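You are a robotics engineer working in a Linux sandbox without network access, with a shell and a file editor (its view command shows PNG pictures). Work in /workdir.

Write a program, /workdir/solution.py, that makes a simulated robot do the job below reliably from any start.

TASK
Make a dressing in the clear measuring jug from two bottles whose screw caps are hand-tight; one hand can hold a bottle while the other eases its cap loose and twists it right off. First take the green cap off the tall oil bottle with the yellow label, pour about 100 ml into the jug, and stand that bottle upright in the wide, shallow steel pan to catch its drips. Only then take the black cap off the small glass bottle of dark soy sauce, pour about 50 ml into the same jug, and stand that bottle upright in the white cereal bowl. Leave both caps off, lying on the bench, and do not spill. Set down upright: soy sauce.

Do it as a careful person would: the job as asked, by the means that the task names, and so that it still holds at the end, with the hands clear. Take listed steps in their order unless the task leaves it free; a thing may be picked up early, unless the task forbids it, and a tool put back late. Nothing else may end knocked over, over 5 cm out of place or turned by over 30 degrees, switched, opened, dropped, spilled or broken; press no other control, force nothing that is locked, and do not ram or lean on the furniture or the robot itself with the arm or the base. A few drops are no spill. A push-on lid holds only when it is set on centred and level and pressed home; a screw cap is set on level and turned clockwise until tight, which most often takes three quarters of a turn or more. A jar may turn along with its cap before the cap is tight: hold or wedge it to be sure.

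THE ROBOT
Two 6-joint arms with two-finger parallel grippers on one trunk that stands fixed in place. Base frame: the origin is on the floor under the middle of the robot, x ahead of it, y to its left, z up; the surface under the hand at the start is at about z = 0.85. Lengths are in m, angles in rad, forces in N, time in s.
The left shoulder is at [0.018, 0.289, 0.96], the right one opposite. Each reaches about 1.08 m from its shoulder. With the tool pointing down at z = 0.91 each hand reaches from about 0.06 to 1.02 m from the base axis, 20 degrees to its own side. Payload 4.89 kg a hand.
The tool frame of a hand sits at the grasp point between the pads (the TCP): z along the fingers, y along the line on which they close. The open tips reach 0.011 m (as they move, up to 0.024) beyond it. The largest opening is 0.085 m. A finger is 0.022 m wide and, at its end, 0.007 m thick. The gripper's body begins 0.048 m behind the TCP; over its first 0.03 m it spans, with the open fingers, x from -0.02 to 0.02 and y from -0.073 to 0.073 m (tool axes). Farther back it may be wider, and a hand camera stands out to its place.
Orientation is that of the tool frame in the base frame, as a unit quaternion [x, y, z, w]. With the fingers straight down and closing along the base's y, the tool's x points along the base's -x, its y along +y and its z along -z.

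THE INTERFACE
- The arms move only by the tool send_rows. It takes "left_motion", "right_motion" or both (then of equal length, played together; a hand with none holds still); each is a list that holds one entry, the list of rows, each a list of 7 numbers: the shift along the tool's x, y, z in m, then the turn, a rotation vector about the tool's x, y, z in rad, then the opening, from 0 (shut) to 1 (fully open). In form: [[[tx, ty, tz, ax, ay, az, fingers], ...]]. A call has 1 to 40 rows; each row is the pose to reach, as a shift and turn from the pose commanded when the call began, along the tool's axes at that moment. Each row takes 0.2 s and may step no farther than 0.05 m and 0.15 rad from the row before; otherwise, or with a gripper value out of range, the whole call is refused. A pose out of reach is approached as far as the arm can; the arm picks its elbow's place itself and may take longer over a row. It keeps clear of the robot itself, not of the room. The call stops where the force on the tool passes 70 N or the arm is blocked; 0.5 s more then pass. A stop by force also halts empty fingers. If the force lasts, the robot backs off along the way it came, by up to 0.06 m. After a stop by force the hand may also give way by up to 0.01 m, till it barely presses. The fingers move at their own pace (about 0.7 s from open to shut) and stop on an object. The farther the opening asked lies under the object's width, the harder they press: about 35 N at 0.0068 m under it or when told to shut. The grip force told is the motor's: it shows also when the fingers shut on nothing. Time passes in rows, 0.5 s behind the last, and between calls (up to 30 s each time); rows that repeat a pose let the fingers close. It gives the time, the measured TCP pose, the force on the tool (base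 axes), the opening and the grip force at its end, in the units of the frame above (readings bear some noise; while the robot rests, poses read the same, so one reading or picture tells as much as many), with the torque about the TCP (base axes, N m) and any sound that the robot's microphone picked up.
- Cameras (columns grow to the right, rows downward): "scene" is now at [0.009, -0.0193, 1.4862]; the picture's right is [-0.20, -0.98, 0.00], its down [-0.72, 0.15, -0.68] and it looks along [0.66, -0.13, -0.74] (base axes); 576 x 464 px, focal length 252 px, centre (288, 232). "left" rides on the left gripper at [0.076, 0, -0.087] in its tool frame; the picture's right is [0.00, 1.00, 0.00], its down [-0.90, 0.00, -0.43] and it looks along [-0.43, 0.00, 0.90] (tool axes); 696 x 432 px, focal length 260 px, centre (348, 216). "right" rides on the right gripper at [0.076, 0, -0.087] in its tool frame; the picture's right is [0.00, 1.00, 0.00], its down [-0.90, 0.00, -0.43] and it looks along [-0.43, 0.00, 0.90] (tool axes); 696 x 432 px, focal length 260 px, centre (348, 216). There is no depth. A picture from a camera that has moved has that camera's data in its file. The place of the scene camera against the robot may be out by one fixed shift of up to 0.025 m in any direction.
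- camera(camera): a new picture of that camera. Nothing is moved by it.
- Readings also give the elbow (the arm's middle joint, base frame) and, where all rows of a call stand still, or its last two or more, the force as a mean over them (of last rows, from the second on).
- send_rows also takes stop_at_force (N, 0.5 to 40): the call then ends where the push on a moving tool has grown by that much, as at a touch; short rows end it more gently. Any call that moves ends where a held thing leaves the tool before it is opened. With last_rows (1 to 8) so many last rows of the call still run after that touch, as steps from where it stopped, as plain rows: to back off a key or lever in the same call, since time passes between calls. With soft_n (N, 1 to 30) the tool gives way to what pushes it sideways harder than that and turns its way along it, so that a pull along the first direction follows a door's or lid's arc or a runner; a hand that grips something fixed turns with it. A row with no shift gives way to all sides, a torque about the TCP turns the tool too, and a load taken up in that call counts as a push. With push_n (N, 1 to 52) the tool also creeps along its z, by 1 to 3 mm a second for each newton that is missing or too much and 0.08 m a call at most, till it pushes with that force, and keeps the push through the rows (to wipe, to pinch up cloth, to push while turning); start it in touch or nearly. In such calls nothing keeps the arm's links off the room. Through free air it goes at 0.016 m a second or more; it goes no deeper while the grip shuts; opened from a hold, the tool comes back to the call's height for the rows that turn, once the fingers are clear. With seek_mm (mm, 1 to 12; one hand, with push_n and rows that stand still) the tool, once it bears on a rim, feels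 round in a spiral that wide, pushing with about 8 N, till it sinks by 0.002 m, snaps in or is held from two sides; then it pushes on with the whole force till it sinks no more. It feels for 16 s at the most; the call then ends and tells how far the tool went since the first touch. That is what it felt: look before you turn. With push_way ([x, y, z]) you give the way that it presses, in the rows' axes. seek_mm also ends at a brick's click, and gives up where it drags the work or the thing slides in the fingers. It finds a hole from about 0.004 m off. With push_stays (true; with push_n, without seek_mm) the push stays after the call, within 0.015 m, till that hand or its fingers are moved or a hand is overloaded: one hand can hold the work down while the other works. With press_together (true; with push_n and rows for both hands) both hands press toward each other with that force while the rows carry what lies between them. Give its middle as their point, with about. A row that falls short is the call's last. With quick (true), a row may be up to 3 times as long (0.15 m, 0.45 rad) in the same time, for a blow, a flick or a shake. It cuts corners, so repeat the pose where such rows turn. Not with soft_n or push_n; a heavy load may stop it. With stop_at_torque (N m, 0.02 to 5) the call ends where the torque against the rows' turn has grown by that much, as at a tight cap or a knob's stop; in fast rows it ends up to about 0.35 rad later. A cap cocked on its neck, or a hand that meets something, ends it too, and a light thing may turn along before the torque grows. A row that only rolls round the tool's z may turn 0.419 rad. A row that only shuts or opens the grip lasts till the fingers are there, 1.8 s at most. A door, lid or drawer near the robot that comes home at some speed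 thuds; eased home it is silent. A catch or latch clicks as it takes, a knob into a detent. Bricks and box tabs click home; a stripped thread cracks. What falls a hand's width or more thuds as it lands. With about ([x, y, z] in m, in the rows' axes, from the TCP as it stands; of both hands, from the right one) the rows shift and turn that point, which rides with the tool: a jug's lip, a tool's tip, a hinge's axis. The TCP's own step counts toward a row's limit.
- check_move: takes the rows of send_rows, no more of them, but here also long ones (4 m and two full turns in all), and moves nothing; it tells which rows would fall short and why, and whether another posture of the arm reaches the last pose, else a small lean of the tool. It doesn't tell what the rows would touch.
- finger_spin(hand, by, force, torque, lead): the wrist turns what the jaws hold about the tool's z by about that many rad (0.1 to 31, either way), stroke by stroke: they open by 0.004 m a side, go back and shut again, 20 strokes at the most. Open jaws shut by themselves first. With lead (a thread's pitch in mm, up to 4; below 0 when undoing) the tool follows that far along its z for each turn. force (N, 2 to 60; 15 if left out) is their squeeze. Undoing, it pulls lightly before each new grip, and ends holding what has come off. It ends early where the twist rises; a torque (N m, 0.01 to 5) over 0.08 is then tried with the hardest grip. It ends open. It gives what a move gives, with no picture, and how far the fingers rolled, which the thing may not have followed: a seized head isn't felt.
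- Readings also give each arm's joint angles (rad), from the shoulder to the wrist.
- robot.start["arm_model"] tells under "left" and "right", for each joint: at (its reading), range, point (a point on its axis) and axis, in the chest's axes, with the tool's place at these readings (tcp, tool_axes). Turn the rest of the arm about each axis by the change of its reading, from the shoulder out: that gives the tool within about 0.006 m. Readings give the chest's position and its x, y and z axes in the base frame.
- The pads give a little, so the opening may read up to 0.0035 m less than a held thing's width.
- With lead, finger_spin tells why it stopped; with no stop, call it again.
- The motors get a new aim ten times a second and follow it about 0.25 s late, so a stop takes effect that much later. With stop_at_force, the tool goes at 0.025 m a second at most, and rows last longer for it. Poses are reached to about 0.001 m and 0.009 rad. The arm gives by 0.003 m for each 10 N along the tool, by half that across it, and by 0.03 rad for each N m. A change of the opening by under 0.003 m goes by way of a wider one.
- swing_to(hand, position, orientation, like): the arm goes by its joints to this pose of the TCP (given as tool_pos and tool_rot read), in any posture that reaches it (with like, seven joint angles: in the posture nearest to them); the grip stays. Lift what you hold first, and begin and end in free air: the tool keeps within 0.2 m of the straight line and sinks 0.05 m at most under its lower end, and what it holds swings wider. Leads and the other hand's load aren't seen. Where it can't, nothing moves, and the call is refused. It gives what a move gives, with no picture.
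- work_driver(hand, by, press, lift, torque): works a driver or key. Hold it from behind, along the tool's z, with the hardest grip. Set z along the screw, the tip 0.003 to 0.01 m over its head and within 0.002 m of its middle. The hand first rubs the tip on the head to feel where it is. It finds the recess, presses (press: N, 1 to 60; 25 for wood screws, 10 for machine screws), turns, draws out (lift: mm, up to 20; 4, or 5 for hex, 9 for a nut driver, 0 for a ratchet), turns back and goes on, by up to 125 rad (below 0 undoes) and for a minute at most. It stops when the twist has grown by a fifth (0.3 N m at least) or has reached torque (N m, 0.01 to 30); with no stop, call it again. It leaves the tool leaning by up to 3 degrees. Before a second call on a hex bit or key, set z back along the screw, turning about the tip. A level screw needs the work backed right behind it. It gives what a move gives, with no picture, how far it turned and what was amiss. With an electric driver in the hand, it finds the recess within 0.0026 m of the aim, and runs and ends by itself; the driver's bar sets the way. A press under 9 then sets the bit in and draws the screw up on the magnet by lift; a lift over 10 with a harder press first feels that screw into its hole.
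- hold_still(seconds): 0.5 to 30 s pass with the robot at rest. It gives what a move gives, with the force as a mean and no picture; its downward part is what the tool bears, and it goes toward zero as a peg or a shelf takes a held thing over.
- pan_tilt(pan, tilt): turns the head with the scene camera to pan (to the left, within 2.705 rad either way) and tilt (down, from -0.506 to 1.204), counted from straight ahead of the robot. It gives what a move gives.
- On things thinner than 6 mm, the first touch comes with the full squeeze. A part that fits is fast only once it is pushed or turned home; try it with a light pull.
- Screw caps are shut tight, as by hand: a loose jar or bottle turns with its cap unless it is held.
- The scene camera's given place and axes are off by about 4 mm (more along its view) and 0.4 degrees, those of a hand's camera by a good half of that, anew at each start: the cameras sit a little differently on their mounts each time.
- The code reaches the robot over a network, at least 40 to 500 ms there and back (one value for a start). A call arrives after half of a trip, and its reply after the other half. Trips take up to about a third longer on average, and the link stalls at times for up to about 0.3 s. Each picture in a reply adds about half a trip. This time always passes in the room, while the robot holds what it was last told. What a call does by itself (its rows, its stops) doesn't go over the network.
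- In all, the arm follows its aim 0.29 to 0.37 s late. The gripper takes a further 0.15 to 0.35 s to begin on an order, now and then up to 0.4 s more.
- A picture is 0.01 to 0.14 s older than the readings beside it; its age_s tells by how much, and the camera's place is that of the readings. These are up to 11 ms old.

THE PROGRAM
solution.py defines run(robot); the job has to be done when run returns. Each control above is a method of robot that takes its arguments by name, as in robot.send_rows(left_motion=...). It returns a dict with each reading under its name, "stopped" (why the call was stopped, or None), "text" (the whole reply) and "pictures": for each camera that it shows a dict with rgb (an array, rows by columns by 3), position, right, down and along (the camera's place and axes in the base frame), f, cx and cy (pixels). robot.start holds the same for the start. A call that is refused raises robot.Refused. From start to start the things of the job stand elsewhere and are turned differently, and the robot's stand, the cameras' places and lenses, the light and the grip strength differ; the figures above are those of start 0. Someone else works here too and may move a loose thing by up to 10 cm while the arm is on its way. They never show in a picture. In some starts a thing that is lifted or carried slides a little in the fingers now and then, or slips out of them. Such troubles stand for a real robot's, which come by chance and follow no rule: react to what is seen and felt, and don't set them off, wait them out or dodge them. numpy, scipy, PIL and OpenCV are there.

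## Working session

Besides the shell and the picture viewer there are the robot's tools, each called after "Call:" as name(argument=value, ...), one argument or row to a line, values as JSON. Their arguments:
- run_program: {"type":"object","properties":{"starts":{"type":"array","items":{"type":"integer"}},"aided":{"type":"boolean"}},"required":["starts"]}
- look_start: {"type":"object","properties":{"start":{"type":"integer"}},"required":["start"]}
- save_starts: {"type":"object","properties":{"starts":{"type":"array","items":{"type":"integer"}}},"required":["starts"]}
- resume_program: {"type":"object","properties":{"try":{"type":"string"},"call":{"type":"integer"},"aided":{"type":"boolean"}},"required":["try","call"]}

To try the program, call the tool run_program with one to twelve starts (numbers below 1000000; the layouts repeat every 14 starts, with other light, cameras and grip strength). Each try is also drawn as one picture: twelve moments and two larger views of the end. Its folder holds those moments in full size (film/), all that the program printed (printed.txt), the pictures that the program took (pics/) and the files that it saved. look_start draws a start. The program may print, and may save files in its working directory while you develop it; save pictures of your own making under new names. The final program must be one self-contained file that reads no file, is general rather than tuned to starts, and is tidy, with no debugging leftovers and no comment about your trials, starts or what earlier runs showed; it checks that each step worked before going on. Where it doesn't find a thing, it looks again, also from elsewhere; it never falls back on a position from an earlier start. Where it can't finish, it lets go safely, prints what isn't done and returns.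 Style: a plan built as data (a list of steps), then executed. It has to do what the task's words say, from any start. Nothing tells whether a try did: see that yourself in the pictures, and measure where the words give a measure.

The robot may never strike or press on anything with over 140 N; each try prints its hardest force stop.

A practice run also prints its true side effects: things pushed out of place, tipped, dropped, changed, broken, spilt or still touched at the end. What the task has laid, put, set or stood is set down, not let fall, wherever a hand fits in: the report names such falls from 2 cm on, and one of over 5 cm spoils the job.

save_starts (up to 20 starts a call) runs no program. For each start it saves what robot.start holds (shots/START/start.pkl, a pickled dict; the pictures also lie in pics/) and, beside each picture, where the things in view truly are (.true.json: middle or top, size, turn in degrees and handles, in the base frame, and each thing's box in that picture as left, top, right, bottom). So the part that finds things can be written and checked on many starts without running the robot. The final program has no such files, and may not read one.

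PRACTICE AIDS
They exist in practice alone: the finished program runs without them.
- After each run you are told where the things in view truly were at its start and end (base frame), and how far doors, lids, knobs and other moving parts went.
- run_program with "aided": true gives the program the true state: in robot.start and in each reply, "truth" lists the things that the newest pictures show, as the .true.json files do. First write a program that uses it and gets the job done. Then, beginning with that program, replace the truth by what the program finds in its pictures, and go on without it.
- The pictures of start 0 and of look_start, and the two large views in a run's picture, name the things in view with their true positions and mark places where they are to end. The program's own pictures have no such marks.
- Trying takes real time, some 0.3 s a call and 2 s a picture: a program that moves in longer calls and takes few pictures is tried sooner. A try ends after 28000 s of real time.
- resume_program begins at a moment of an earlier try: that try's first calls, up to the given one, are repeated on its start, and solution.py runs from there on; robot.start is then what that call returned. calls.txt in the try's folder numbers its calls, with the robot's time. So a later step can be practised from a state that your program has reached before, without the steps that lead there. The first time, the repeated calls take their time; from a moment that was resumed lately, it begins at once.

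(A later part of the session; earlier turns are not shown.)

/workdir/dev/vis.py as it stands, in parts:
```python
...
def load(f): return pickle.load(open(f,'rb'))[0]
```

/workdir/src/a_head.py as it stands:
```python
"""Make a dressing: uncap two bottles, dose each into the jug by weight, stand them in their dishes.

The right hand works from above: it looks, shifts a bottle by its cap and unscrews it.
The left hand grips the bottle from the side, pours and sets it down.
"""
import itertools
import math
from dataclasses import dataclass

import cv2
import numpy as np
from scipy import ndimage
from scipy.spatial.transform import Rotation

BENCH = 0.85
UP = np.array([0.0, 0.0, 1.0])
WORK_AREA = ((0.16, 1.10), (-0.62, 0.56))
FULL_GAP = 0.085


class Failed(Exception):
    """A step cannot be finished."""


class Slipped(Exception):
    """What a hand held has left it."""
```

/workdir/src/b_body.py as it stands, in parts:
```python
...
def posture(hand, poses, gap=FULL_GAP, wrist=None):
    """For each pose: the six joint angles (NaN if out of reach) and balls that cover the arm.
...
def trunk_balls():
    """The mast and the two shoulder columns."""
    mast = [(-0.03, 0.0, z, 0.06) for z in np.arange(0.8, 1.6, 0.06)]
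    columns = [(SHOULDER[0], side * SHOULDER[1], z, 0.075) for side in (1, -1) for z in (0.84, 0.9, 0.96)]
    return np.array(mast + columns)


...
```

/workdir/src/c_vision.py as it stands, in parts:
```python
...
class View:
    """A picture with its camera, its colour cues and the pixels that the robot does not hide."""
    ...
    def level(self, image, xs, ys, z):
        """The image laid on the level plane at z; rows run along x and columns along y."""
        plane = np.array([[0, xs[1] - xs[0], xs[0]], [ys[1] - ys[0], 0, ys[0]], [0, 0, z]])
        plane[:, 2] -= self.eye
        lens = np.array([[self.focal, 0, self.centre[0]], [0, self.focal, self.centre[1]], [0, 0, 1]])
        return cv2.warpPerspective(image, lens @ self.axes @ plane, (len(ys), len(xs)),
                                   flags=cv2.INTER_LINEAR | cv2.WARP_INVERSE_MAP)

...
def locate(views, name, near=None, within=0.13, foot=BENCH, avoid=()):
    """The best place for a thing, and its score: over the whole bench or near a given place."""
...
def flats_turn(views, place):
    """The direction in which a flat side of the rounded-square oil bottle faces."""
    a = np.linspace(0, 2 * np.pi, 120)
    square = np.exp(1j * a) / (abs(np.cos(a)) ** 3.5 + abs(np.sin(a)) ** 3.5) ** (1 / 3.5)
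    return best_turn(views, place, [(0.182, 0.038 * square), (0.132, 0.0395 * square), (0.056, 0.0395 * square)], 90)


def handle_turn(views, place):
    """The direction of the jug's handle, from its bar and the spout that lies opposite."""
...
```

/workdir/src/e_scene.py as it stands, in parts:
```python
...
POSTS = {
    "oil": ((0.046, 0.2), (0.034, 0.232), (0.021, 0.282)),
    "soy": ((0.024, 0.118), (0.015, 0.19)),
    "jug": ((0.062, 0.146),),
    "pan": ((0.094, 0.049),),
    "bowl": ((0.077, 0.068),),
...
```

Call:
run_program(
  starts=[8,9,10,11,12,13],
  aided=true,
)

```text
start 8: the program ran to its end; ended at 43 s after 124 calls; force stops 0; side effects: none; picture: runs/011_start8/film.png
truly, at the start (base frame, m): sunflower oil bottle middle [0.637, 0.172, 0.986], turned 86.0 degrees; measuring jug middle [0.52, -0.19, 0.922], turned -129.0 degrees; shallow pan top [0.935, 0.315, 0.854], turned 19.0 degrees; soy sauce bottle middle [0.398, 0.216, 0.941], turned -143.0 degrees; bowl top [0.72, -0.12, 0.858], turned -90.0 degrees; lid middle [0.398, 0.216, 1.027], turned -143.0 degrees; lid middle [0.637, 0.172, 1.117], turned 86.0 degrees
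truly, at the end (base frame, m): sunflower oil bottle middle [0.637, 0.172, 0.986], turned 86.0 degrees; measuring jug middle [0.52, -0.19, 0.922], turned -129.0 degrees; shallow pan top [0.935, 0.315, 0.854], turned 19.0 degrees; soy sauce bottle middle [0.398, 0.216, 0.941], turned -143.0 degrees; bowl top [0.72, -0.12, 0.858], turned -90.0 degrees; lid middle [0.637, 0.172, 1.117], turned 86.0 degrees; lid middle [0.398, 0.216, 1.027], turned -143.0 degrees; cereal bowl middle [0.72, -0.12, 0.884], turned -90.0 degrees; used noodle cup middle [0.62, 0.41, 0.902], turned -90.0 degrees
truly, parts that move: kettle lid turns from 0 (shut) to 82 (open) degrees: -0 at the start, -0 to -0 on the way, -0 at the end; spray bottle trigger turns from 0 (shut) to 20 (open) degrees: -0 at the start, -0 to -0 on the way, -0 at the end

start 9: the program ran to its end; ended at 48 s after 124 calls; force stops 0; side effects: none; picture: runs/011_start9/film.png
truly, at the start (base frame, m): sunflower oil bottle middle [0.594, 0.118, 0.986], turned 21.0 degrees; measuring jug middle [0.529, -0.337, 0.922], turned 70.0 degrees; shallow pan top [0.793, 0.15, 0.854], turned 18.0 degrees; soy sauce bottle middle [0.388, 0.232, 0.941], turned 180.0 degrees; bowl top [0.725, -0.253, 0.858], turned -175.0 degrees; lid middle [0.388, 0.232, 1.027], turned 180.0 degrees; lid middle [0.594, 0.118, 1.117], turned 21.0 degrees; used noodle cup middle [0.62, 0.31, 0.902], turned -90.0 degrees
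truly, at the end (base frame, m): sunflower oil bottle middle [0.594, 0.118, 0.986], turned 21.0 degrees; measuring jug middle [0.529, -0.337, 0.922], turned 70.0 degrees; shallow pan top [0.793, 0.15, 0.854], turned 18.0 degrees; soy sauce bottle middle [0.388, 0.232, 0.941], turned 180.0 degrees; bowl top [0.725, -0.253, 0.858], turned -175.0 degrees; lid middle [0.594, 0.118, 1.117], turned 21.0 degrees; lid middle [0.388, 0.232, 1.027], turned 180.0 degrees; used noodle cup middle [0.62, 0.31, 0.902], turned -90.0 degrees; spray bottle trigger middle [0.92, 0.436, 1.075], turned to -0.0 degrees (shut 0.0, open 20.0)
truly, parts that move: rice cooker heat dial turns from 210 (shut) to 0 (open) degrees: 210 at the start, 210 to 210 on the way, 210 at the end; spray bottle trigger turns from 0 (shut) to 20 (open) degrees: -0 at the start, -0 to -0 on the way, -0 at the end

start 10: the program ran to its end; ended at 39 s after 124 calls; force stops 0; side effects: none; picture: runs/011_start10/film.png
truly, at the start (base frame, m): sunflower oil bottle middle [0.522, 0.121, 0.986], turned -107.0 degrees; measuring jug middle [0.472, -0.153, 0.922], turned 50.0 degrees; shallow pan top [0.757, 0.155, 0.854], turned 97.0 degrees; soy sauce bottle middle [0.384, 0.248, 0.941], turned -59.0 degrees; bowl top [0.67, -0.17, 0.858], turned -90.0 degrees; lid middle [0.522, 0.121, 1.117], turned -107.0 degrees; lid middle [0.384, 0.248, 1.027], turned -59.0 degrees
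truly, at the end (base frame, m): sunflower oil bottle middle [0.522, 0.121, 0.986], turned -107.0 degrees; measuring jug middle [0.472, -0.153, 0.922], turned 50.0 degrees; shallow pan top [0.757, 0.155, 0.854], turned 97.0 degrees; soy sauce bottle middle [0.384, 0.248, 0.941], turned -59.0 degrees; bowl top [0.67, -0.17, 0.858], turned -90.0 degrees; lid middle [0.522, 0.121, 1.117], turned -107.0 degrees; lid middle [0.384, 0.248, 1.027], turned -59.0 degrees; spray bottle trigger middle [0.87, 0.487, 1.075], turned to -0.0 degrees (shut 0.0, open 20.0); used noodle cup middle [0.57, 0.36, 0.902], turned -90.0 degrees
truly, parts that move: kettle lid turns from 0 (shut) to 82 (open) degrees: -0 at the start, -0 to -0 on the way, -0 at the end; rice cooker heat dial turns from 210 (shut) to 0 (open) degrees: 210 at the start, 210 to 210 on the way, 210 at the end; spray bottle trigger turns from 0 (shut) to 20 (open) degrees: -0 at the start, -0 to -0 on the way, -0 at the end

start 11: the program ran to its end; ended at 36 s after 124 calls; force stops 0; side effects: none; picture: runs/011_start11/film.png
truly, at the start (base frame, m): sunflower oil bottle middle [0.512, -0.03, 0.986], turned 28.0 degrees; measuring jug middle [0.477, -0.295, 0.922], turned -81.0 degrees; shallow pan top [0.818, 0.121, 0.854], turned -16.0 degrees; soy sauce bottle middle [0.48, 0.232, 0.941], turned -56.0 degrees; bowl top [0.662, -0.198, 0.858], turned 96.0 degrees; lid middle [0.512, -0.03, 1.117], turned 28.0 degrees; lid middle [0.48, 0.232, 1.027], turned -56.0 degrees; used noodle cup middle [0.57, 0.31, 0.902], turned -90.0 degrees
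truly, at the end (base frame, m): sunflower oil bottle middle [0.512, -0.03, 0.986], turned 28.0 degrees; measuring jug middle [0.477, -0.295, 0.922], turned -81.0 degrees; shallow pan top [0.818, 0.121, 0.854], turned -16.0 degrees; soy sauce bottle middle [0.48, 0.232, 0.941], turned -56.0 degrees; bowl top [0.662, -0.198, 0.858], turned 96.0 degrees; lid middle [0.512, -0.03, 1.117], turned 28.0 degrees; lid middle [0.48, 0.232, 1.027], turned -56.0 degrees; used noodle cup middle [0.57, 0.31, 0.902], turned -90.0 degrees; spray bottle trigger middle [0.87, 0.436, 1.075], turned to -0.0 degrees (shut 0.0, open 20.0)
truly, parts that move: microwave power dial turns from 0 (shut) to 180 (open) degrees: 180 at the start, 180 to 180 on the way, 180 at the end; rice cooker heat dial turns from 210 (shut) to 0 (open) degrees: 210 at the start, 210 to 210 on the way, 210 at the end; spray bottle trigger turns from 0 (shut) to 20 (open) degrees: -0 at the start, -0 to -0 on the way, -0 at the end

start 12: the program ran to its end; ended at 35 s after 124 calls; force stops 0; side effects: none; picture: runs/011_start12/film.png
truly, at the start (base frame, m): sunflower oil bottle middle [0.5, 0.021, 0.986], turned -110.0 degrees; measuring jug middle [0.48, -0.145, 0.922], turned -90.0 degrees; shallow pan top [0.93, 0.191, 0.854], turned 56.0 degrees; soy sauce bottle middle [0.342, 0.157, 0.941], turned -76.0 degrees; bowl top [0.643, -0.205, 0.858], turned -171.0 degrees; lid middle [0.5, 0.021, 1.117], turned -110.0 degrees; lid middle [0.342, 0.157, 1.027], turned -76.0 degrees
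truly, at the end (base frame, m): sunflower oil bottle middle [0.5, 0.021, 0.986], turned -110.0 degrees; measuring jug middle [0.48, -0.145, 0.922], turned -90.0 degrees; shallow pan top [0.93, 0.191, 0.854], turned 56.0 degrees; soy sauce bottle middle [0.342, 0.157, 0.941], turned -76.0 degrees; bowl top [0.643, -0.205, 0.858], turned -171.0 degrees; lid middle [0.5, 0.021, 1.117], turned -110.0 degrees; lid middle [0.342, 0.157, 1.027], turned -76.0 degrees; spray bottle trigger middle [0.87, 0.536, 1.075], turned to -0.0 degrees (shut 0.0, open 20.0); cereal bowl middle [0.643, -0.205, 0.884], turned -171.0 degrees; used noodle cup middle [0.57, 0.41, 0.902], turned -90.0 degrees
truly, parts that move: spray bottle trigger turns from 0 (shut) to 20 (open) degrees: -0 at the start, -0 to -0 on the way, -0 at the end; kettle lid turns from 0 (shut) to 82 (open) degrees: -0 at the start, -0 to -0 on the way, -0 at the end; rice cooker heat dial turns from 210 (shut) to 0 (open) degrees: 210 at the start, 210 to 210 on the way, 210 at the end

start 13: the program ran to its end; ended at 63 s after 124 calls; force stops 0; side effects: none; picture: runs/011_start13/film.png
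truly, at the start (base frame, m): sunflower oil bottle middle [0.488, 0.087, 0.986], turned -60.0 degrees; measuring jug middle [0.46, -0.149, 0.922], turned -79.0 degrees; shallow pan top [0.907, 0.059, 0.854], turned -106.0 degrees; soy sauce bottle middle [0.428, 0.209, 0.941], turned 51.0 degrees; bowl top [0.644, -0.284, 0.858], turned -88.0 degrees; lid middle [0.488, 0.087, 1.117], turned -60.0 degrees; lid middle [0.428, 0.209, 1.027], turned 51.0 degrees
truly, at the end (base frame, m): sunflower oil bottle middle [0.488, 0.087, 0.986], turned -60.0 degrees; measuring jug middle [0.46, -0.149, 0.922], turned -79.0 degrees; shallow pan top [0.907, 0.059, 0.854], turned -106.0 degrees; soy sauce bottle middle [0.428, 0.209, 0.941], turned 51.0 degrees; bowl top [0.644, -0.284, 0.858], turned -88.0 degrees; lid middle [0.488, 0.087, 1.117], turned -60.0 degrees; lid middle [0.428, 0.209, 1.027], turned 51.0 degrees; spray bottle trigger middle [0.87, 0.486, 1.075], turned to -0.0 degrees (shut 0.0, open 20.0); used noodle cup middle [0.57, 0.36, 0.902], turned -90.0 degrees
truly, parts that move: kettle lid turns from 0 (shut) to 82 (open) degrees: -0 at the start, -0 to -0 on the way, -0 at the end; rice cooker heat dial turns from 210 (shut) to 0 (open) degrees: 210 at the start, 210 to 210 on the way, 210 at the end; spray bottle trigger turns from 0 (shut) to 20 (open) degrees: -0 at the start, -0 to -0 on the way, -0 at the end
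```

```bash
cd /workdir; cat > /tmp/t.py <<'E'
import pickle,glob,collections,re
C=[]
for f in sorted(glob.glob('/workdir/runs/011_*/check.pkl')): C+=pickle.load(open(f,'rb'))
print(C[0][4].keys())
cnt=collections.Counter(re.sub(r'[-\d.]+','#',c[4]['text'])[:260] for c in C)
for t,n in cnt.most_common(14): print(n,repr(t))
for c in C[:6]: print(c[4])
E
python3 /tmp/t.py
```

```text
dict_keys(['stopped', 'text', 'every row is in reach', 'truth'])
459 'every row is in reach'
10 'left hand would fall short: row #, #, #, #, # (row #: the arm would meet the other arm; short by # m and # rad; no clear posture reaches the last pose from here; it does with the tool turned by [#, #, #] rad about the base axes)'
10 'left hand would fall short: row #, #, #, #, #, # (row #: the arm would meet the other arm; short by # m and # rad; another posture of the arm reaches the last pose)'
9 'left hand would fall short: row #, #, #, #, #, #, #, #, # (row #: the arm would meet the other arm; short by # m and # rad; another posture of the arm reaches the last pose)'
8 'left hand would fall short: row #, #, #, #, #, #, #, #, #, #, #, # (row #: the arm would meet the other arm; short by # m and # rad; another posture of the arm reaches the last pose)'
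8 'left hand would fall short: row #, #, #, # (row #: the arm would meet the other arm; short by # m and # rad; no clear posture reaches the last pose from here; it does with the tool turned by [#, #, #] rad about the base axes)'
7 'left hand would fall short: row #, #, #, #, #, #, #, #, #, # (row #: the arm would meet the other arm; short by # m and # rad; another posture of the arm reaches the last pose)'
7 'left hand would fall short: row #, #, #, #, #, #, #, # (row #: the arm would meet the other arm; short by # m and # rad; another posture of the arm reaches the last pose)'
6 'left hand would fall short: row #, #, #, # (row #: the arm would meet the other arm; short by # m and # rad; another posture of the arm reaches the last pose)'
6 'left hand would fall short: row #, #, #, #, #, #, #, #, #, #, # (row #: the arm would meet the other arm; short by # m and # rad; no clear posture reaches the last pose from here; it does with the tool turned by [#, #, #] rad about the base axes)'
6 'left hand would fall short: row #, #, #, #, #, #, #, #, #, #, #, # (row #: the arm would meet the other arm; short by # m and # rad; no clear posture reaches the last pose from here; it does with the tool turned by [#, #, #] rad about the base axes)'
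5 'left hand would fall short: row #, #, #, #, #, #, #, #, #, #, # (row #: the arm would meet the other arm; short by # m and # rad; another posture of the arm reaches the last pose)'
5 'left hand would fall short: row #, #, #, #, #, #, #, # (row #: the arm would meet the other arm; short by # m and # rad; no clear posture reaches the last pose from here; it does with the tool turned by [#, #, #] rad about the base axes)'
5 'left hand would fall short: row # (row #: the arm would meet the other arm; short by # m and # rad; another posture of the arm reaches the last pose)'
{'stopped': None, 'text': 'every row is in reach', 'every row is in reach': '', 'truth': [{'name': 'sunflower oil bottle', 'centre': [0.522, 0.121, 0.986], 'size': [0.08, 0.08, 0.273], 'yaw': -107.0, 'tilt': 0, 'foot_top_z': [0.85, 1.123]}, {'name': 'measuring jug', 'centre': [0.472, -0.153, 0.922], 'size': [0.173, 0.12, 0.145], 'yaw': 50.0, 'tilt': 0, 'foot_top_z': [0.85, 0.995], 'handles': [[0.524, -0.091, 0.93]]}, {'name': 'shallow pan', 'top': [0.757, 0.155, 0.854], 'size': [0.114, 0.114], 'yaw': 97.0}, {'name': 'soy sauce bottle', 'centre': [0.384, 0.248, 0.941], 'size': [0.046, 0.046, 0.183], 'yaw': -59.0, 'tilt': 0, 'foot_top_z': [0.85, 1.033]}, {'name': 'bowl', 'top': [0.67, -0.17, 0.858], 'size': [0.054, 0.054], 'yaw': -90.0}, {'name': 'lid', 'centre': [0.522, 0.121, 1.117], 'size': [0.037, 0.037, 0.018], 'yaw': -107.0, 'tilt': 0, 'foot_top_z': [1.108, 1.126]}, {'name': 'lid', 'centre': [0.384, 0.248, 1.027], 'size': [0.028, 0.028, 0.018], 'yaw': -59.0, 'tilt': 0, 'foot_top_z': [1.018, 1.036]}, {'name': 'spray bottle trigger', 'centre': [0.87, 0.487, 1.075], 'handles': [[0.87, 0.494, 1.07]], 'moves': 'turns', 'axis': [-1.0, 0.0, 0.0], 'pivot': [0.87, 0.483, 1.098], 'now': -0.0, 'shut_open': [0.0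, 20.0]}, {'name': 'used noodle cup', 'centre': [0.57, 0.36, 0.902], 'size': [0.092, 0.09, 0.103], 'yaw': -90.0, 'tilt': 0, 'foot_top_z': [0.85, 0.953]}]}
{'stopped': None, 'text': 'every row is in reach', 'every row is in reach': '', 'truth': [{'name': 'sunflower oil bottle', 'centre': [0.522, 0.121, 0.986], 'size': [0.08, 0.08, 0.273], 'yaw': -107.0, 'tilt': 0, 'foot_top_z': [0.85, 1.123]}, {'name': 'measuring jug', 'centre': [0.472, -0.153, 0.922], 'size': [0.173, 0.12, 0.145], 'yaw': 50.0, 'tilt': 0, 'foot_top_z': [0.85, 0.995], 'handles': [[0.524, -0.091, 0.93]]}, {'name': 'shallow pan', 'top': [0.757, 0.155, 0.854], 'size': [0.114, 0.114], 'yaw': 97.0}, {'name': 'soy sauce bottle', 'centre': [0.384, 0.248, 0.941], 'size': [0.046, 0.046, 0.183], 'yaw': -59.0, 'tilt': 0, 'foot_top_z': [0.85, 1.033]}, {'name': 'bowl', 'top': [0.67, -0.17, 0.858], 'size': [0.054, 0.054], 'yaw': -90.0}, {'name': 'lid', 'centre': [0.522, 0.121, 1.117], 'size': [0.037, 0.037, 0.018], 'yaw': -107.0, 'tilt': 0, 'foot_top_z': [1.108, 1.126]}, {'name': 'lid', 'centre': [0.384, 0.248, 1.027], 'size': [0.028, 0.028, 0.018], 'yaw': -59.0, 'tilt': 0, 'foot_top_z': [1.018, 1.036]}, {'name': 'spray bottle trigger', 'centre': [0.87, 0.487, 1.075], 'handles': [[0.87, 0.494, 1.07]], 'moves': 'turns', 'axis': [-1.0, 0.0, 0.0], 'pivot': [0.87, 0.483, 1.098], 'now': -0.0, 'shut_open': [0.0, 20.0]}, {'name': 'used noodle cup', 'centre': [0.57, 0.36, 0.902], 'size': [0.092, 0.09, 0.103], 'yaw': -90.0, 'tilt': 0, 'foot_top_z': [0.85, 0.953]}]}
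{'stopped': None, 'text': 'every row is in reach', 'every row is in reach': '', 'truth': [{'name': 'sunflower oil bottle', 'centre': [0.522, 0.121, 0.986], 'size': [0.08, 0.08, 0.273], 'yaw': -107.0, 'tilt': 0, 'foot_top_z': [0.85, 1.123]}, {'name': 'measuring jug', 'centre': [0.472, -0.153, 0.922], 'size': [0.173, 0.12, 0.145], 'yaw': 50.0, 'tilt': 0, 'foot_top_z': [0.85, 0.995], 'handles': [[0.524, -0.091, 0.93]]}, {'name': 'shallow pan', 'top': [0.757, 0.155, 0.854], 'size': [0.114, 0.114], 'yaw': 97.0}, {'name': 'soy sauce bottle', 'centre': [0.384, 0.248, 0.941], 'size': [0.046, 0.046, 0.183], 'yaw': -59.0, 'tilt': 0, 'foot_top_z': [0.85, 1.033]}, {'name': 'bowl', 'top': [0.67, -0.17, 0.858], 'size': [0.054, 0.054], 'yaw': -90.0}, {'name': 'lid', 'centre': [0.522, 0.121, 1.117], 'size': [0.037, 0.037, 0.018], 'yaw': -107.0, 'tilt': 0, 'foot_top_z': [1.108, 1.126]}, {'name': 'lid', 'centre': [0.384, 0.248, 1.027], 'size': [0.028, 0.028, 0.018], 'yaw': -59.0, 'tilt': 0, 'foot_top_z': [1.018, 1.036]}, {'name': 'spray bottle trigger', 'centre': [0.87, 0.487, 1.075], 'handles': [[0.87, 0.494, 1.07]], 'moves': 'turns', 'axis': [-1.0, 0.0, 0.0], 'pivot': [0.87, 0.483, 1.098], 'now': -0.0, 'shut_open': [0.0, 20.0]}, {'name': 'used noodle cup', 'centre': [0.57, 0.36, 0.902], 'size': [0.092, 0.09, 0.103], 'yaw': -90.0, 'tilt': 0, 'foot_top_z': [0.85, 0.953]}]}
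{'stopped': None, 'text': 'every row is in reach', 'every row is in reach': '', 'truth': [{'name': 'sunflower oil bottle', 'centre': [0.522, 0.121, 0.986], 'size': [0.08, 0.08, 0.273], 'yaw': -107.0, 'tilt': 0, 'foot_top_z': [0.85, 1.123]}, {'name': 'measuring jug', 'centre': [0.472, -0.153, 0.922], 'size': [0.173, 0.12, 0.145], 'yaw': 50.0, 'tilt': 0, 'foot_top_z': [0.85, 0.995], 'handles': [[0.524, -0.091, 0.93]]}, {'name': 'shallow pan', 'top': [0.757, 0.155, 0.854], 'size': [0.114, 0.114], 'yaw': 97.0}, {'name': 'soy sauce bottle', 'centre': [0.384, 0.248, 0.941], 'size': [0.046, 0.046, 0.183], 'yaw': -59.0, 'tilt': 0, 'foot_top_z': [0.85, 1.033]}, {'name': 'bowl', 'top': [0.67, -0.17, 0.858], 'size': [0.054, 0.054], 'yaw': -90.0}, {'name': 'lid', 'centre': [0.522, 0.121, 1.117], 'size': [0.037, 0.037, 0.018], 'yaw': -107.0, 'tilt': 0, 'foot_top_z': [1.108, 1.126]}, {'name': 'lid', 'centre': [0.384, 0.248, 1.027], 'size': [0.028, 0.028, 0.018], 'yaw': -59.0, 'tilt': 0, 'foot_top_z': [1.018, 1.036]}, {'name': 'spray bottle trigger', 'centre': [0.87, 0.487, 1.075], 'handles': [[0.87, 0.494, 1.07]], 'moves': 'turns', 'axis': [-1.0, 0.0, 0.0], 'pivot': [0.87, 0.483, 1.098], 'now': -0.0, 'shut_open': [0.0, 20.0]}, {'name': 'used noodle cup', 'centre': [0.57, 0.36, 0.902], 'size': [0.092, 0.09, 0.103], 'yaw': -90.0, 'tilt': 0, 'foot_top_z': [0.85, 0.953]}]}
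{'stopped': None, 'text': 'left hand would fall short: row 12, 13, 14, 15, 16, 17, 18, 19, 20 (row 12: the arm would meet the other arm; short by 0.036 m and 0.052 rad; another posture of the arm reaches the last pose)', 'left hand would fall short': 'row 12, 13, 14, 15, 16, 17, 18, 19, 20 (row 12: the arm would meet the other arm; short by 0.036 m and 0.052 rad; another posture of the arm reaches the last pose)', 'truth': [{'name': 'sunflower oil bottle', 'centre': [0.522, 0.121, 0.986], 'size': [0.08, 0.08, 0.273], 'yaw': -107.0, 'tilt': 0, 'foot_top_z': [0.85, 1.123]}, {'name': 'measuring jug', 'centre': [0.472, -0.153, 0.922], 'size': [0.173, 0.12, 0.145], 'yaw': 50.0, 'tilt': 0, 'foot_top_z': [0.85, 0.995], 'handles': [[0.524, -0.091, 0.93]]}, {'name': 'shallow pan', 'top': [0.757, 0.155, 0.854], 'size': [0.114, 0.114], 'yaw': 97.0}, {'name': 'soy sauce bottle', 'centre': [0.384, 0.248, 0.941], 'size': [0.046, 0.046, 0.183], 'yaw': -59.0, 'tilt': 0, 'foot_top_z': [0.85, 1.033]}, {'name': 'bowl', 'top': [0.67, -0.17, 0.858], 'size': [0.054, 0.054], 'yaw': -90.0}, {'name': 'lid', 'centre': [0.522, 0.121, 1.117], 'size': [0.037, 0.037, 0.018], 'yaw': -107.0, 'tilt': 0, 'foot_top_z': [1.108, 1.126]}, {'name': 'lid', 'centre': [0.384, 0.248, 1.027], 'size': [0.028, 0.028, 0.018], 'yaw': -59.0, 'tilt': 0, 'foot_top_z': [1.018, 1.036]}, {'name': 'spray bottle trigger', 'centre': [0.87, 0.487, 1.075], 'handles': [[0.87, 0.494, 1.07]], 'moves': 'turns', 'axis': [-1.0, 0.0, 0.0], 'pivot': [0.87, 0.483, 1.098], 'now': -0.0, 'shut_open': [0.0, 20.0]}, {'name': 'used noodle cup', 'centre': [0.57, 0.36, 0.902], 'size': [0.092, 0.09, 0.103], 'yaw': -90.0, 'tilt': 0, 'foot_top_z': [0.85, 0.953]}]}
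{'stopped': None, 'text': 'left hand would fall short: row 11, 12, 13, 14, 15, 16, 17, 18, 19, 20 (row 11: the arm would meet the other arm; short by 0.004 m and 0.0 rad; another posture of the arm reaches the last pose)', 'left hand would fall short': 'row 11, 12, 13, 14, 15, 16, 17, 18, 19, 20 (row 11: the arm would meet the other arm; short by 0.004 m and 0.0 rad; another posture of the arm reaches the last pose)', 'truth': [{'name': 'sunflower oil bottle', 'centre': [0.522, 0.121, 0.986], 'size': [0.08, 0.08, 0.273], 'yaw': -107.0, 'tilt': 0, 'foot_top_z': [0.85, 1.123]}, {'name': 'measuring jug', 'centre': [0.472, -0.153, 0.922], 'size': [0.173, 0.12, 0.145], 'yaw': 50.0, 'tilt': 0, 'foot_top_z': [0.85, 0.995], 'handles': [[0.524, -0.091, 0.93]]}, {'name': 'shallow pan', 'top': [0.757, 0.155, 0.854], 'size': [0.114, 0.114], 'yaw': 97.0}, {'name': 'soy sauce bottle', 'centre': [0.384, 0.248, 0.941], 'size': [0.046, 0.046, 0.183], 'yaw': -59.0, 'tilt': 0, 'foot_top_z': [0.85, 1.033]}, {'name': 'bowl', 'top': [0.67, -0.17, 0.858], 'size': [0.054, 0.054], 'yaw': -90.0}, {'name': 'lid', 'centre': [0.522, 0.121, 1.117], 'size': [0.037, 0.037, 0.018], 'yaw': -107.0, 'tilt': 0, 'foot_top_z': [1.108, 1.126]}, {'name': 'lid', 'centre': [0.384, 0.248, 1.027], 'size': [0.028, 0.028, 0.018], 'yaw': -59.0, 'tilt': 0, 'foot_top_z': [1.018, 1.036]}, {'name': 'spray bottle trigger', 'centre': [0.87, 0.487, 1.075], 'handles': [[0.87, 0.494, 1.07]], 'moves': 'turns', 'axis': [-1.0, 0.0, 0.0], 'pivot': [0.87, 0.483, 1.098], 'now': -0.0, 'shut_open': [0.0, 20.0]}, {'name': 'used noodle cup', 'centre': [0.57, 0.36, 0.902], 'size': [0.092, 0.09, 0.103], 'yaw': -90.0, 'tilt': 0, 'foot_top_z': [0.85, 0.953]}]}
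```

```bash
cd /workdir; cat > /tmp/t.py <<'E'
import pickle,glob,collections,re
exec(''.join(open('/workdir/src/'+f).read() for f in ('a_head.py','b_body.py')))
C=[]
for f in sorted(glob.glob('/workdir/runs/011_*/check.pkl')): C+=pickle.load(open(f,'rb'))
d=lambda A,B:(np.linalg.norm(A[:,None,:3]-B[:,:3],axis=-1)-A[:,None,3]-B[:,3])
why=collections.defaultdict(list)
for hand,P,L,R,r in C:
    m=re.search(r'\(row (\d+): ([^;]*);',r['text'])
    j,b=posture(hand,P); o=posture(*(('right',R) if hand=='left' else ('left',L)))[1][0]
    if not m:
        if np.isnan(j).any(): why['ok but nan'].append(0)
        continue
    k=int(m[1])-1; D=d(b[k],o); a=np.unravel_index(D.argmin(),D.shape)
    why[hand+' '+m[2]].append((round(D.min(),3),int(a[0]),int(a[1]),bool(np.isnan(j[:k+1]).any()),j[k].round(2).tolist(),round(d(b[k][12:],trunk_balls()).min(),3),round(d(b[k][17:],b[k][:6]).min(),3)))
for k,v in why.items():
    print(k,len(v))
    if 'other arm' in k: print('  ',[x[:3] for x in sorted(v,reverse=True) if not x[3]][:24]); print(np.percentile([x[0] for x in v if not x[3]],[10,50,90]))
    elif k!='ok but nan':
        for x in v:
            if not x[3]: print('   ',x)
E
python3 /tmp/t.py | sed 's/np.float64//g'
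```

```text
ok but nan 11
left the arm would meet the other arm 138
   [((0.014), 22, 4), ((0.008), 16, 34), ((0.002), 22, 36), ((0.002), 16, 34), ((0.001), 26, 39), ((-0.0), 34, 34), ((-0.001), 26, 34), ((-0.002), 28, 34), ((-0.002), 26, 34), ((-0.003), 22, 38), ((-0.003), 22, 36), ((-0.003), 16, 34), ((-0.004), 37, 41), ((-0.006), 32, 39), ((-0.006), 29, 38), ((-0.006), 21, 34), ((-0.007), 21, 25), ((-0.008), 34, 34), ((-0.008), 24, 34), ((-0.008), 23, 39), ((-0.009), 22, 38), ((-0.009), 22, 34), ((-0.01), 26, 34), ((-0.011), 34, 45)]
[-0.038 -0.019 -0.006]
left the arm would meet the robot's body 10
    ((0.131), 34, 36, False, [0.01, -0.57, 2.61, 0.25, -1.19, -0.08], (0.054), (0.044))
    ((0.151), 34, 36, False, [0.24, -0.55, 2.65, 0.45, -1.25, -0.02], (0.052), (0.057))
    ((0.148), 34, 34, False, [0.08, -0.79, 2.59, -0.03, -1.34, -0.06], (0.062), (0.023))
    ((0.291), 3, 34, False, [-0.86, -0.4, 2.69, 0.58, -0.66, -0.11], (0.042), (0.069))
    ((0.306), 38, 36, False, [-0.55, -0.64, 2.61, 0.24, -1.01, -0.08], (0.054), (0.047))
    ((0.28), 38, 34, False, [0.05, -0.86, 2.6, 0.09, -1.8, 0.02], (0.064), (0.031))
    ((0.292), 34, 34, False, [0.76, -0.54, 2.59, 0.2, -2.29, 0.19], (0.071), (0.05))
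left joint 4 at its end (1 is at the shoulder) 33
left the arm can't take that pose from this posture 6
right the arm would meet the robot's body 2
    ((0.218), 5, 0, False, [-0.96, -1.48, 2.58, 1.18, 1.13, -1.39], (0.045), (0.067))
    ((0.173), 5, 2, False, [-1.13, -1.18, 2.3, 1.03, 1.36, -1.94], (0.101), (0.049))
right joint 3 at its end (1 is at the shoulder) 12
```

```bash
cd /workdir; cat > dev/data.py <<'E'
import pickle,glob,numpy as np,json,os
def truth_of(things):
    T={}
    for t in things or []:
        n=t['name']; c=np.array(t.get('centre',t.get('top',[0,0,0])))
        if n=='sunflower oil bottle': T['oil']=c[:2]; T['oil_yaw']=t['yaw']
        if n=='soy sauce bottle': T['soy']=c[:2]
        if n=='measuring jug':
            a=np.radians(t['yaw']); T['jug']=c[:2]-0.0125*np.array([np.cos(a),np.sin(a)]); T['jug_yaw']=t['yaw']
        if n=='shallow pan': T['pan']=c[:2]
        if n=='bowl': T['bowl']=c[:2]
        if n=='used noodle cup': T['cup']=c[:2]
    return T
def surveys(pattern='*'):
    """name, start, [(picture, hidden)], truth"""
    for d in sorted(glob.glob('/workdir/runs/'+pattern)):
        name=d.split('/')[-1]; s=int(name.split('start')[1])
        if os.path.exists(d+'/survey2.pkl'):
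            S=pickle.load(open(d+'/survey2.pkl','rb')); T={}
            for x in S: T.update(truth_of(x[2]))
            yield name,s,[(x[1],x[3]) for x in S],T
        elif len(glob.glob(d+'/v0*.pkl'))>=6 and os.path.exists(d+'/log.txt') and 'STEP find' in open(d+'/log.txt').read(200):
            S=[pickle.load(open(f,'rb')) for f in sorted(glob.glob(d+'/v[0-9]*.pkl'))[:6]]; t=S[-1][2]
            if not t: 
                T=layout(s%14)
            else: T={k:t[k][0][:2] for k in('oil','soy','jug','pan','bowl')}; T['oil_yaw']=t['oil'][1]; T['jug_yaw']=t['jug'][1]
            yield name,s,[x[:2] for x in S],T
def layout(k):
    return pickle.load(open('/workdir/dev/layouts.pkl','rb'))[k]
def source(upto='z'):
    return ''.join(open(f).read() for f in sorted(glob.glob('/workdir/src/[a-z]_*.py')) if f.split('/')[-1][0]<=upto)
E
cat > dev/tv.py <<'E'
import sys,time; sys.path.insert(0,'/workdir/dev')
from data import *
exec(source())
L={}
for name,s,pics,T in surveys(sys.argv[1] if len(sys.argv)>1 else '*'):
    V=[View(*p) for p in pics]; L[s%14]=T
    out=[]; places={}; t=time.time()
    for n in ("oil","bowl","soy","pan","jug"):
        p,sc=locate(V,n,avoid=[(q,POSTS[o][0][0]+.02) for o,q in places.items()]); places[n]=p
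        out.append('%s %.2f %s'%(n,sc,((p-T[n])*1000).round().astype(int)))
    print(name,' '.join(out),'flat %.0f handle %.0f'%((np.degrees(flats_turn(V,places['oil']))-T['oil_yaw']+45)%90-45,(np.degrees(handle_turn(V,places['jug']))-T['jug_yaw']+180)%360-180),'%.0fs'%(time.time()-t),flush=True)
if len(L)==14: pickle.dump(L,open('/workdir/dev/layouts.pkl','wb'))
E
python3 dev/tv.py
```

```text
009_start0 oil 0.52 [1 2] bowl 0.66 [1 2] soy 0.53 [1 4] pan 0.52 [-3  2] jug 0.44 [1 4] flat 3 handle 0 10s
010_start1 oil 0.55 [-2 -2] bowl 0.63 [-3 -1] soy 0.47 [-2 -1] pan 0.48 [-6 -2] jug 0.45 [-3  3] flat 6 handle -1 9s
010_start2 oil 0.55 [-1  4] bowl 0.65 [-3  4] soy 0.47 [-1  1] pan 0.49 [-5  1] jug 0.44 [-5  3] flat 0 handle 102 9s
010_start3 oil 0.54 [-5  1] bowl 0.69 [-3 -2] soy 0.45 [-2 -2] pan 0.47 [-8 -3] jug 0.41 [-3 -2] flat 2 handle -1 9s
010_start4 oil 0.62 [2 1] bowl 0.63 [3 0] soy 0.47 [4 0] pan 0.51 [-2  2] jug 0.41 [4 4] flat -3 handle -1 10s
010_start5 oil 0.56 [0 0] bowl 0.71 [-2 -1] soy 0.52 [1 0] pan 0.58 [-6 -3] jug 0.41 [ 2 -1] flat -2 handle 0 10s
010_start6 oil 0.56 [-1  1] bowl 0.71 [ 1 -1] soy 0.49 [1 0] pan 0.50 [-1 -5] jug 0.40 [2 2] flat 4 handle -1 9s
010_start7 oil 0.56 [-1  0] bowl 0.66 [-4  1] soy 0.51 [-1 -1] pan 0.53 [-8 -4] jug 0.40 [2 1] flat 3 handle 0 9s
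011_start10 oil 0.55 [-1 -1] bowl 0.63 [-1 -2] soy 0.49 [-2 -2] pan 0.54 [-6 -2] jug 0.42 [-1 -5] flat 0 handle 2 9s
011_start11 oil 0.51 [-4  2] bowl 0.63 [-5  1] soy 0.45 [-1  4] pan 0.52 [-10   1] jug 0.43 [-5  4] flat -2 handle -1 9s
011_start12 oil 0.55 [ 1 -3] bowl 0.69 [ 0 -4] soy 0.54 [ 2 -2] pan 0.47 [ 3 -7] jug 0.42 [1 0] flat 3 handle 0 10s
011_start13 oil 0.46 [-3 -9] bowl 0.61 [-2  1] soy 0.42 [0 2] pan 0.54 [-8  5] jug 0.38 [-2  5] flat -3 handle 0 9s
011_start8 oil 0.57 [-2  2] bowl 0.67 [-3  1] soy 0.51 [1 1] pan 0.46 [-5 -5] jug 0.43 [-1  0] flat 1 handle -1 10s
011_start9 oil 0.59 [ 0 -1] bowl 0.65 [0 0] soy 0.52 [ 1 -1] pan 0.50 [-5 -2] jug 0.44 [ 0 -1] flat 2 handle 1 9s
```

```bash
cd /workdir; cat > /tmp/t.py <<'E'
import sys,time; sys.path.insert(0,'/workdir/dev')
from data import *
exec(source())
rows=[]
for d in ('010_start2','010_start1'):
    fs=sorted(glob.glob(f'/workdir/runs/{d}/v[0-9]*.pkl')); T=pickle.load(open(fs[5],'rb'))[2]; p=T['jug'][0][:2]
    ims=[]
    for f in [fs[i] for i in (0,3,4)]+[f for f in fs if f[-7:-4] in('047','052')]:
        S=pickle.load(open(f,'rb')); v=View(*S[:2]); xs,ys=(np.arange(c-.14,c+.14,.001) for c in p)
        ims.append(np.clip(v.level(v.rgb,xs,ys,BENCH+.14)*1.2,0,255)[::-1,::-1])
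    rows.append(np.hstack(ims))
cv2.imwrite('/tmp/m.png',np.vstack(rows)[...,::-1])
E
python3 /tmp/t.py
```

```text
[ WARN:0@0.919] global loadsave.cpp:1063 imwrite_ Unsupported depth image for selected encoder is fallbacked to CV_8U.
```

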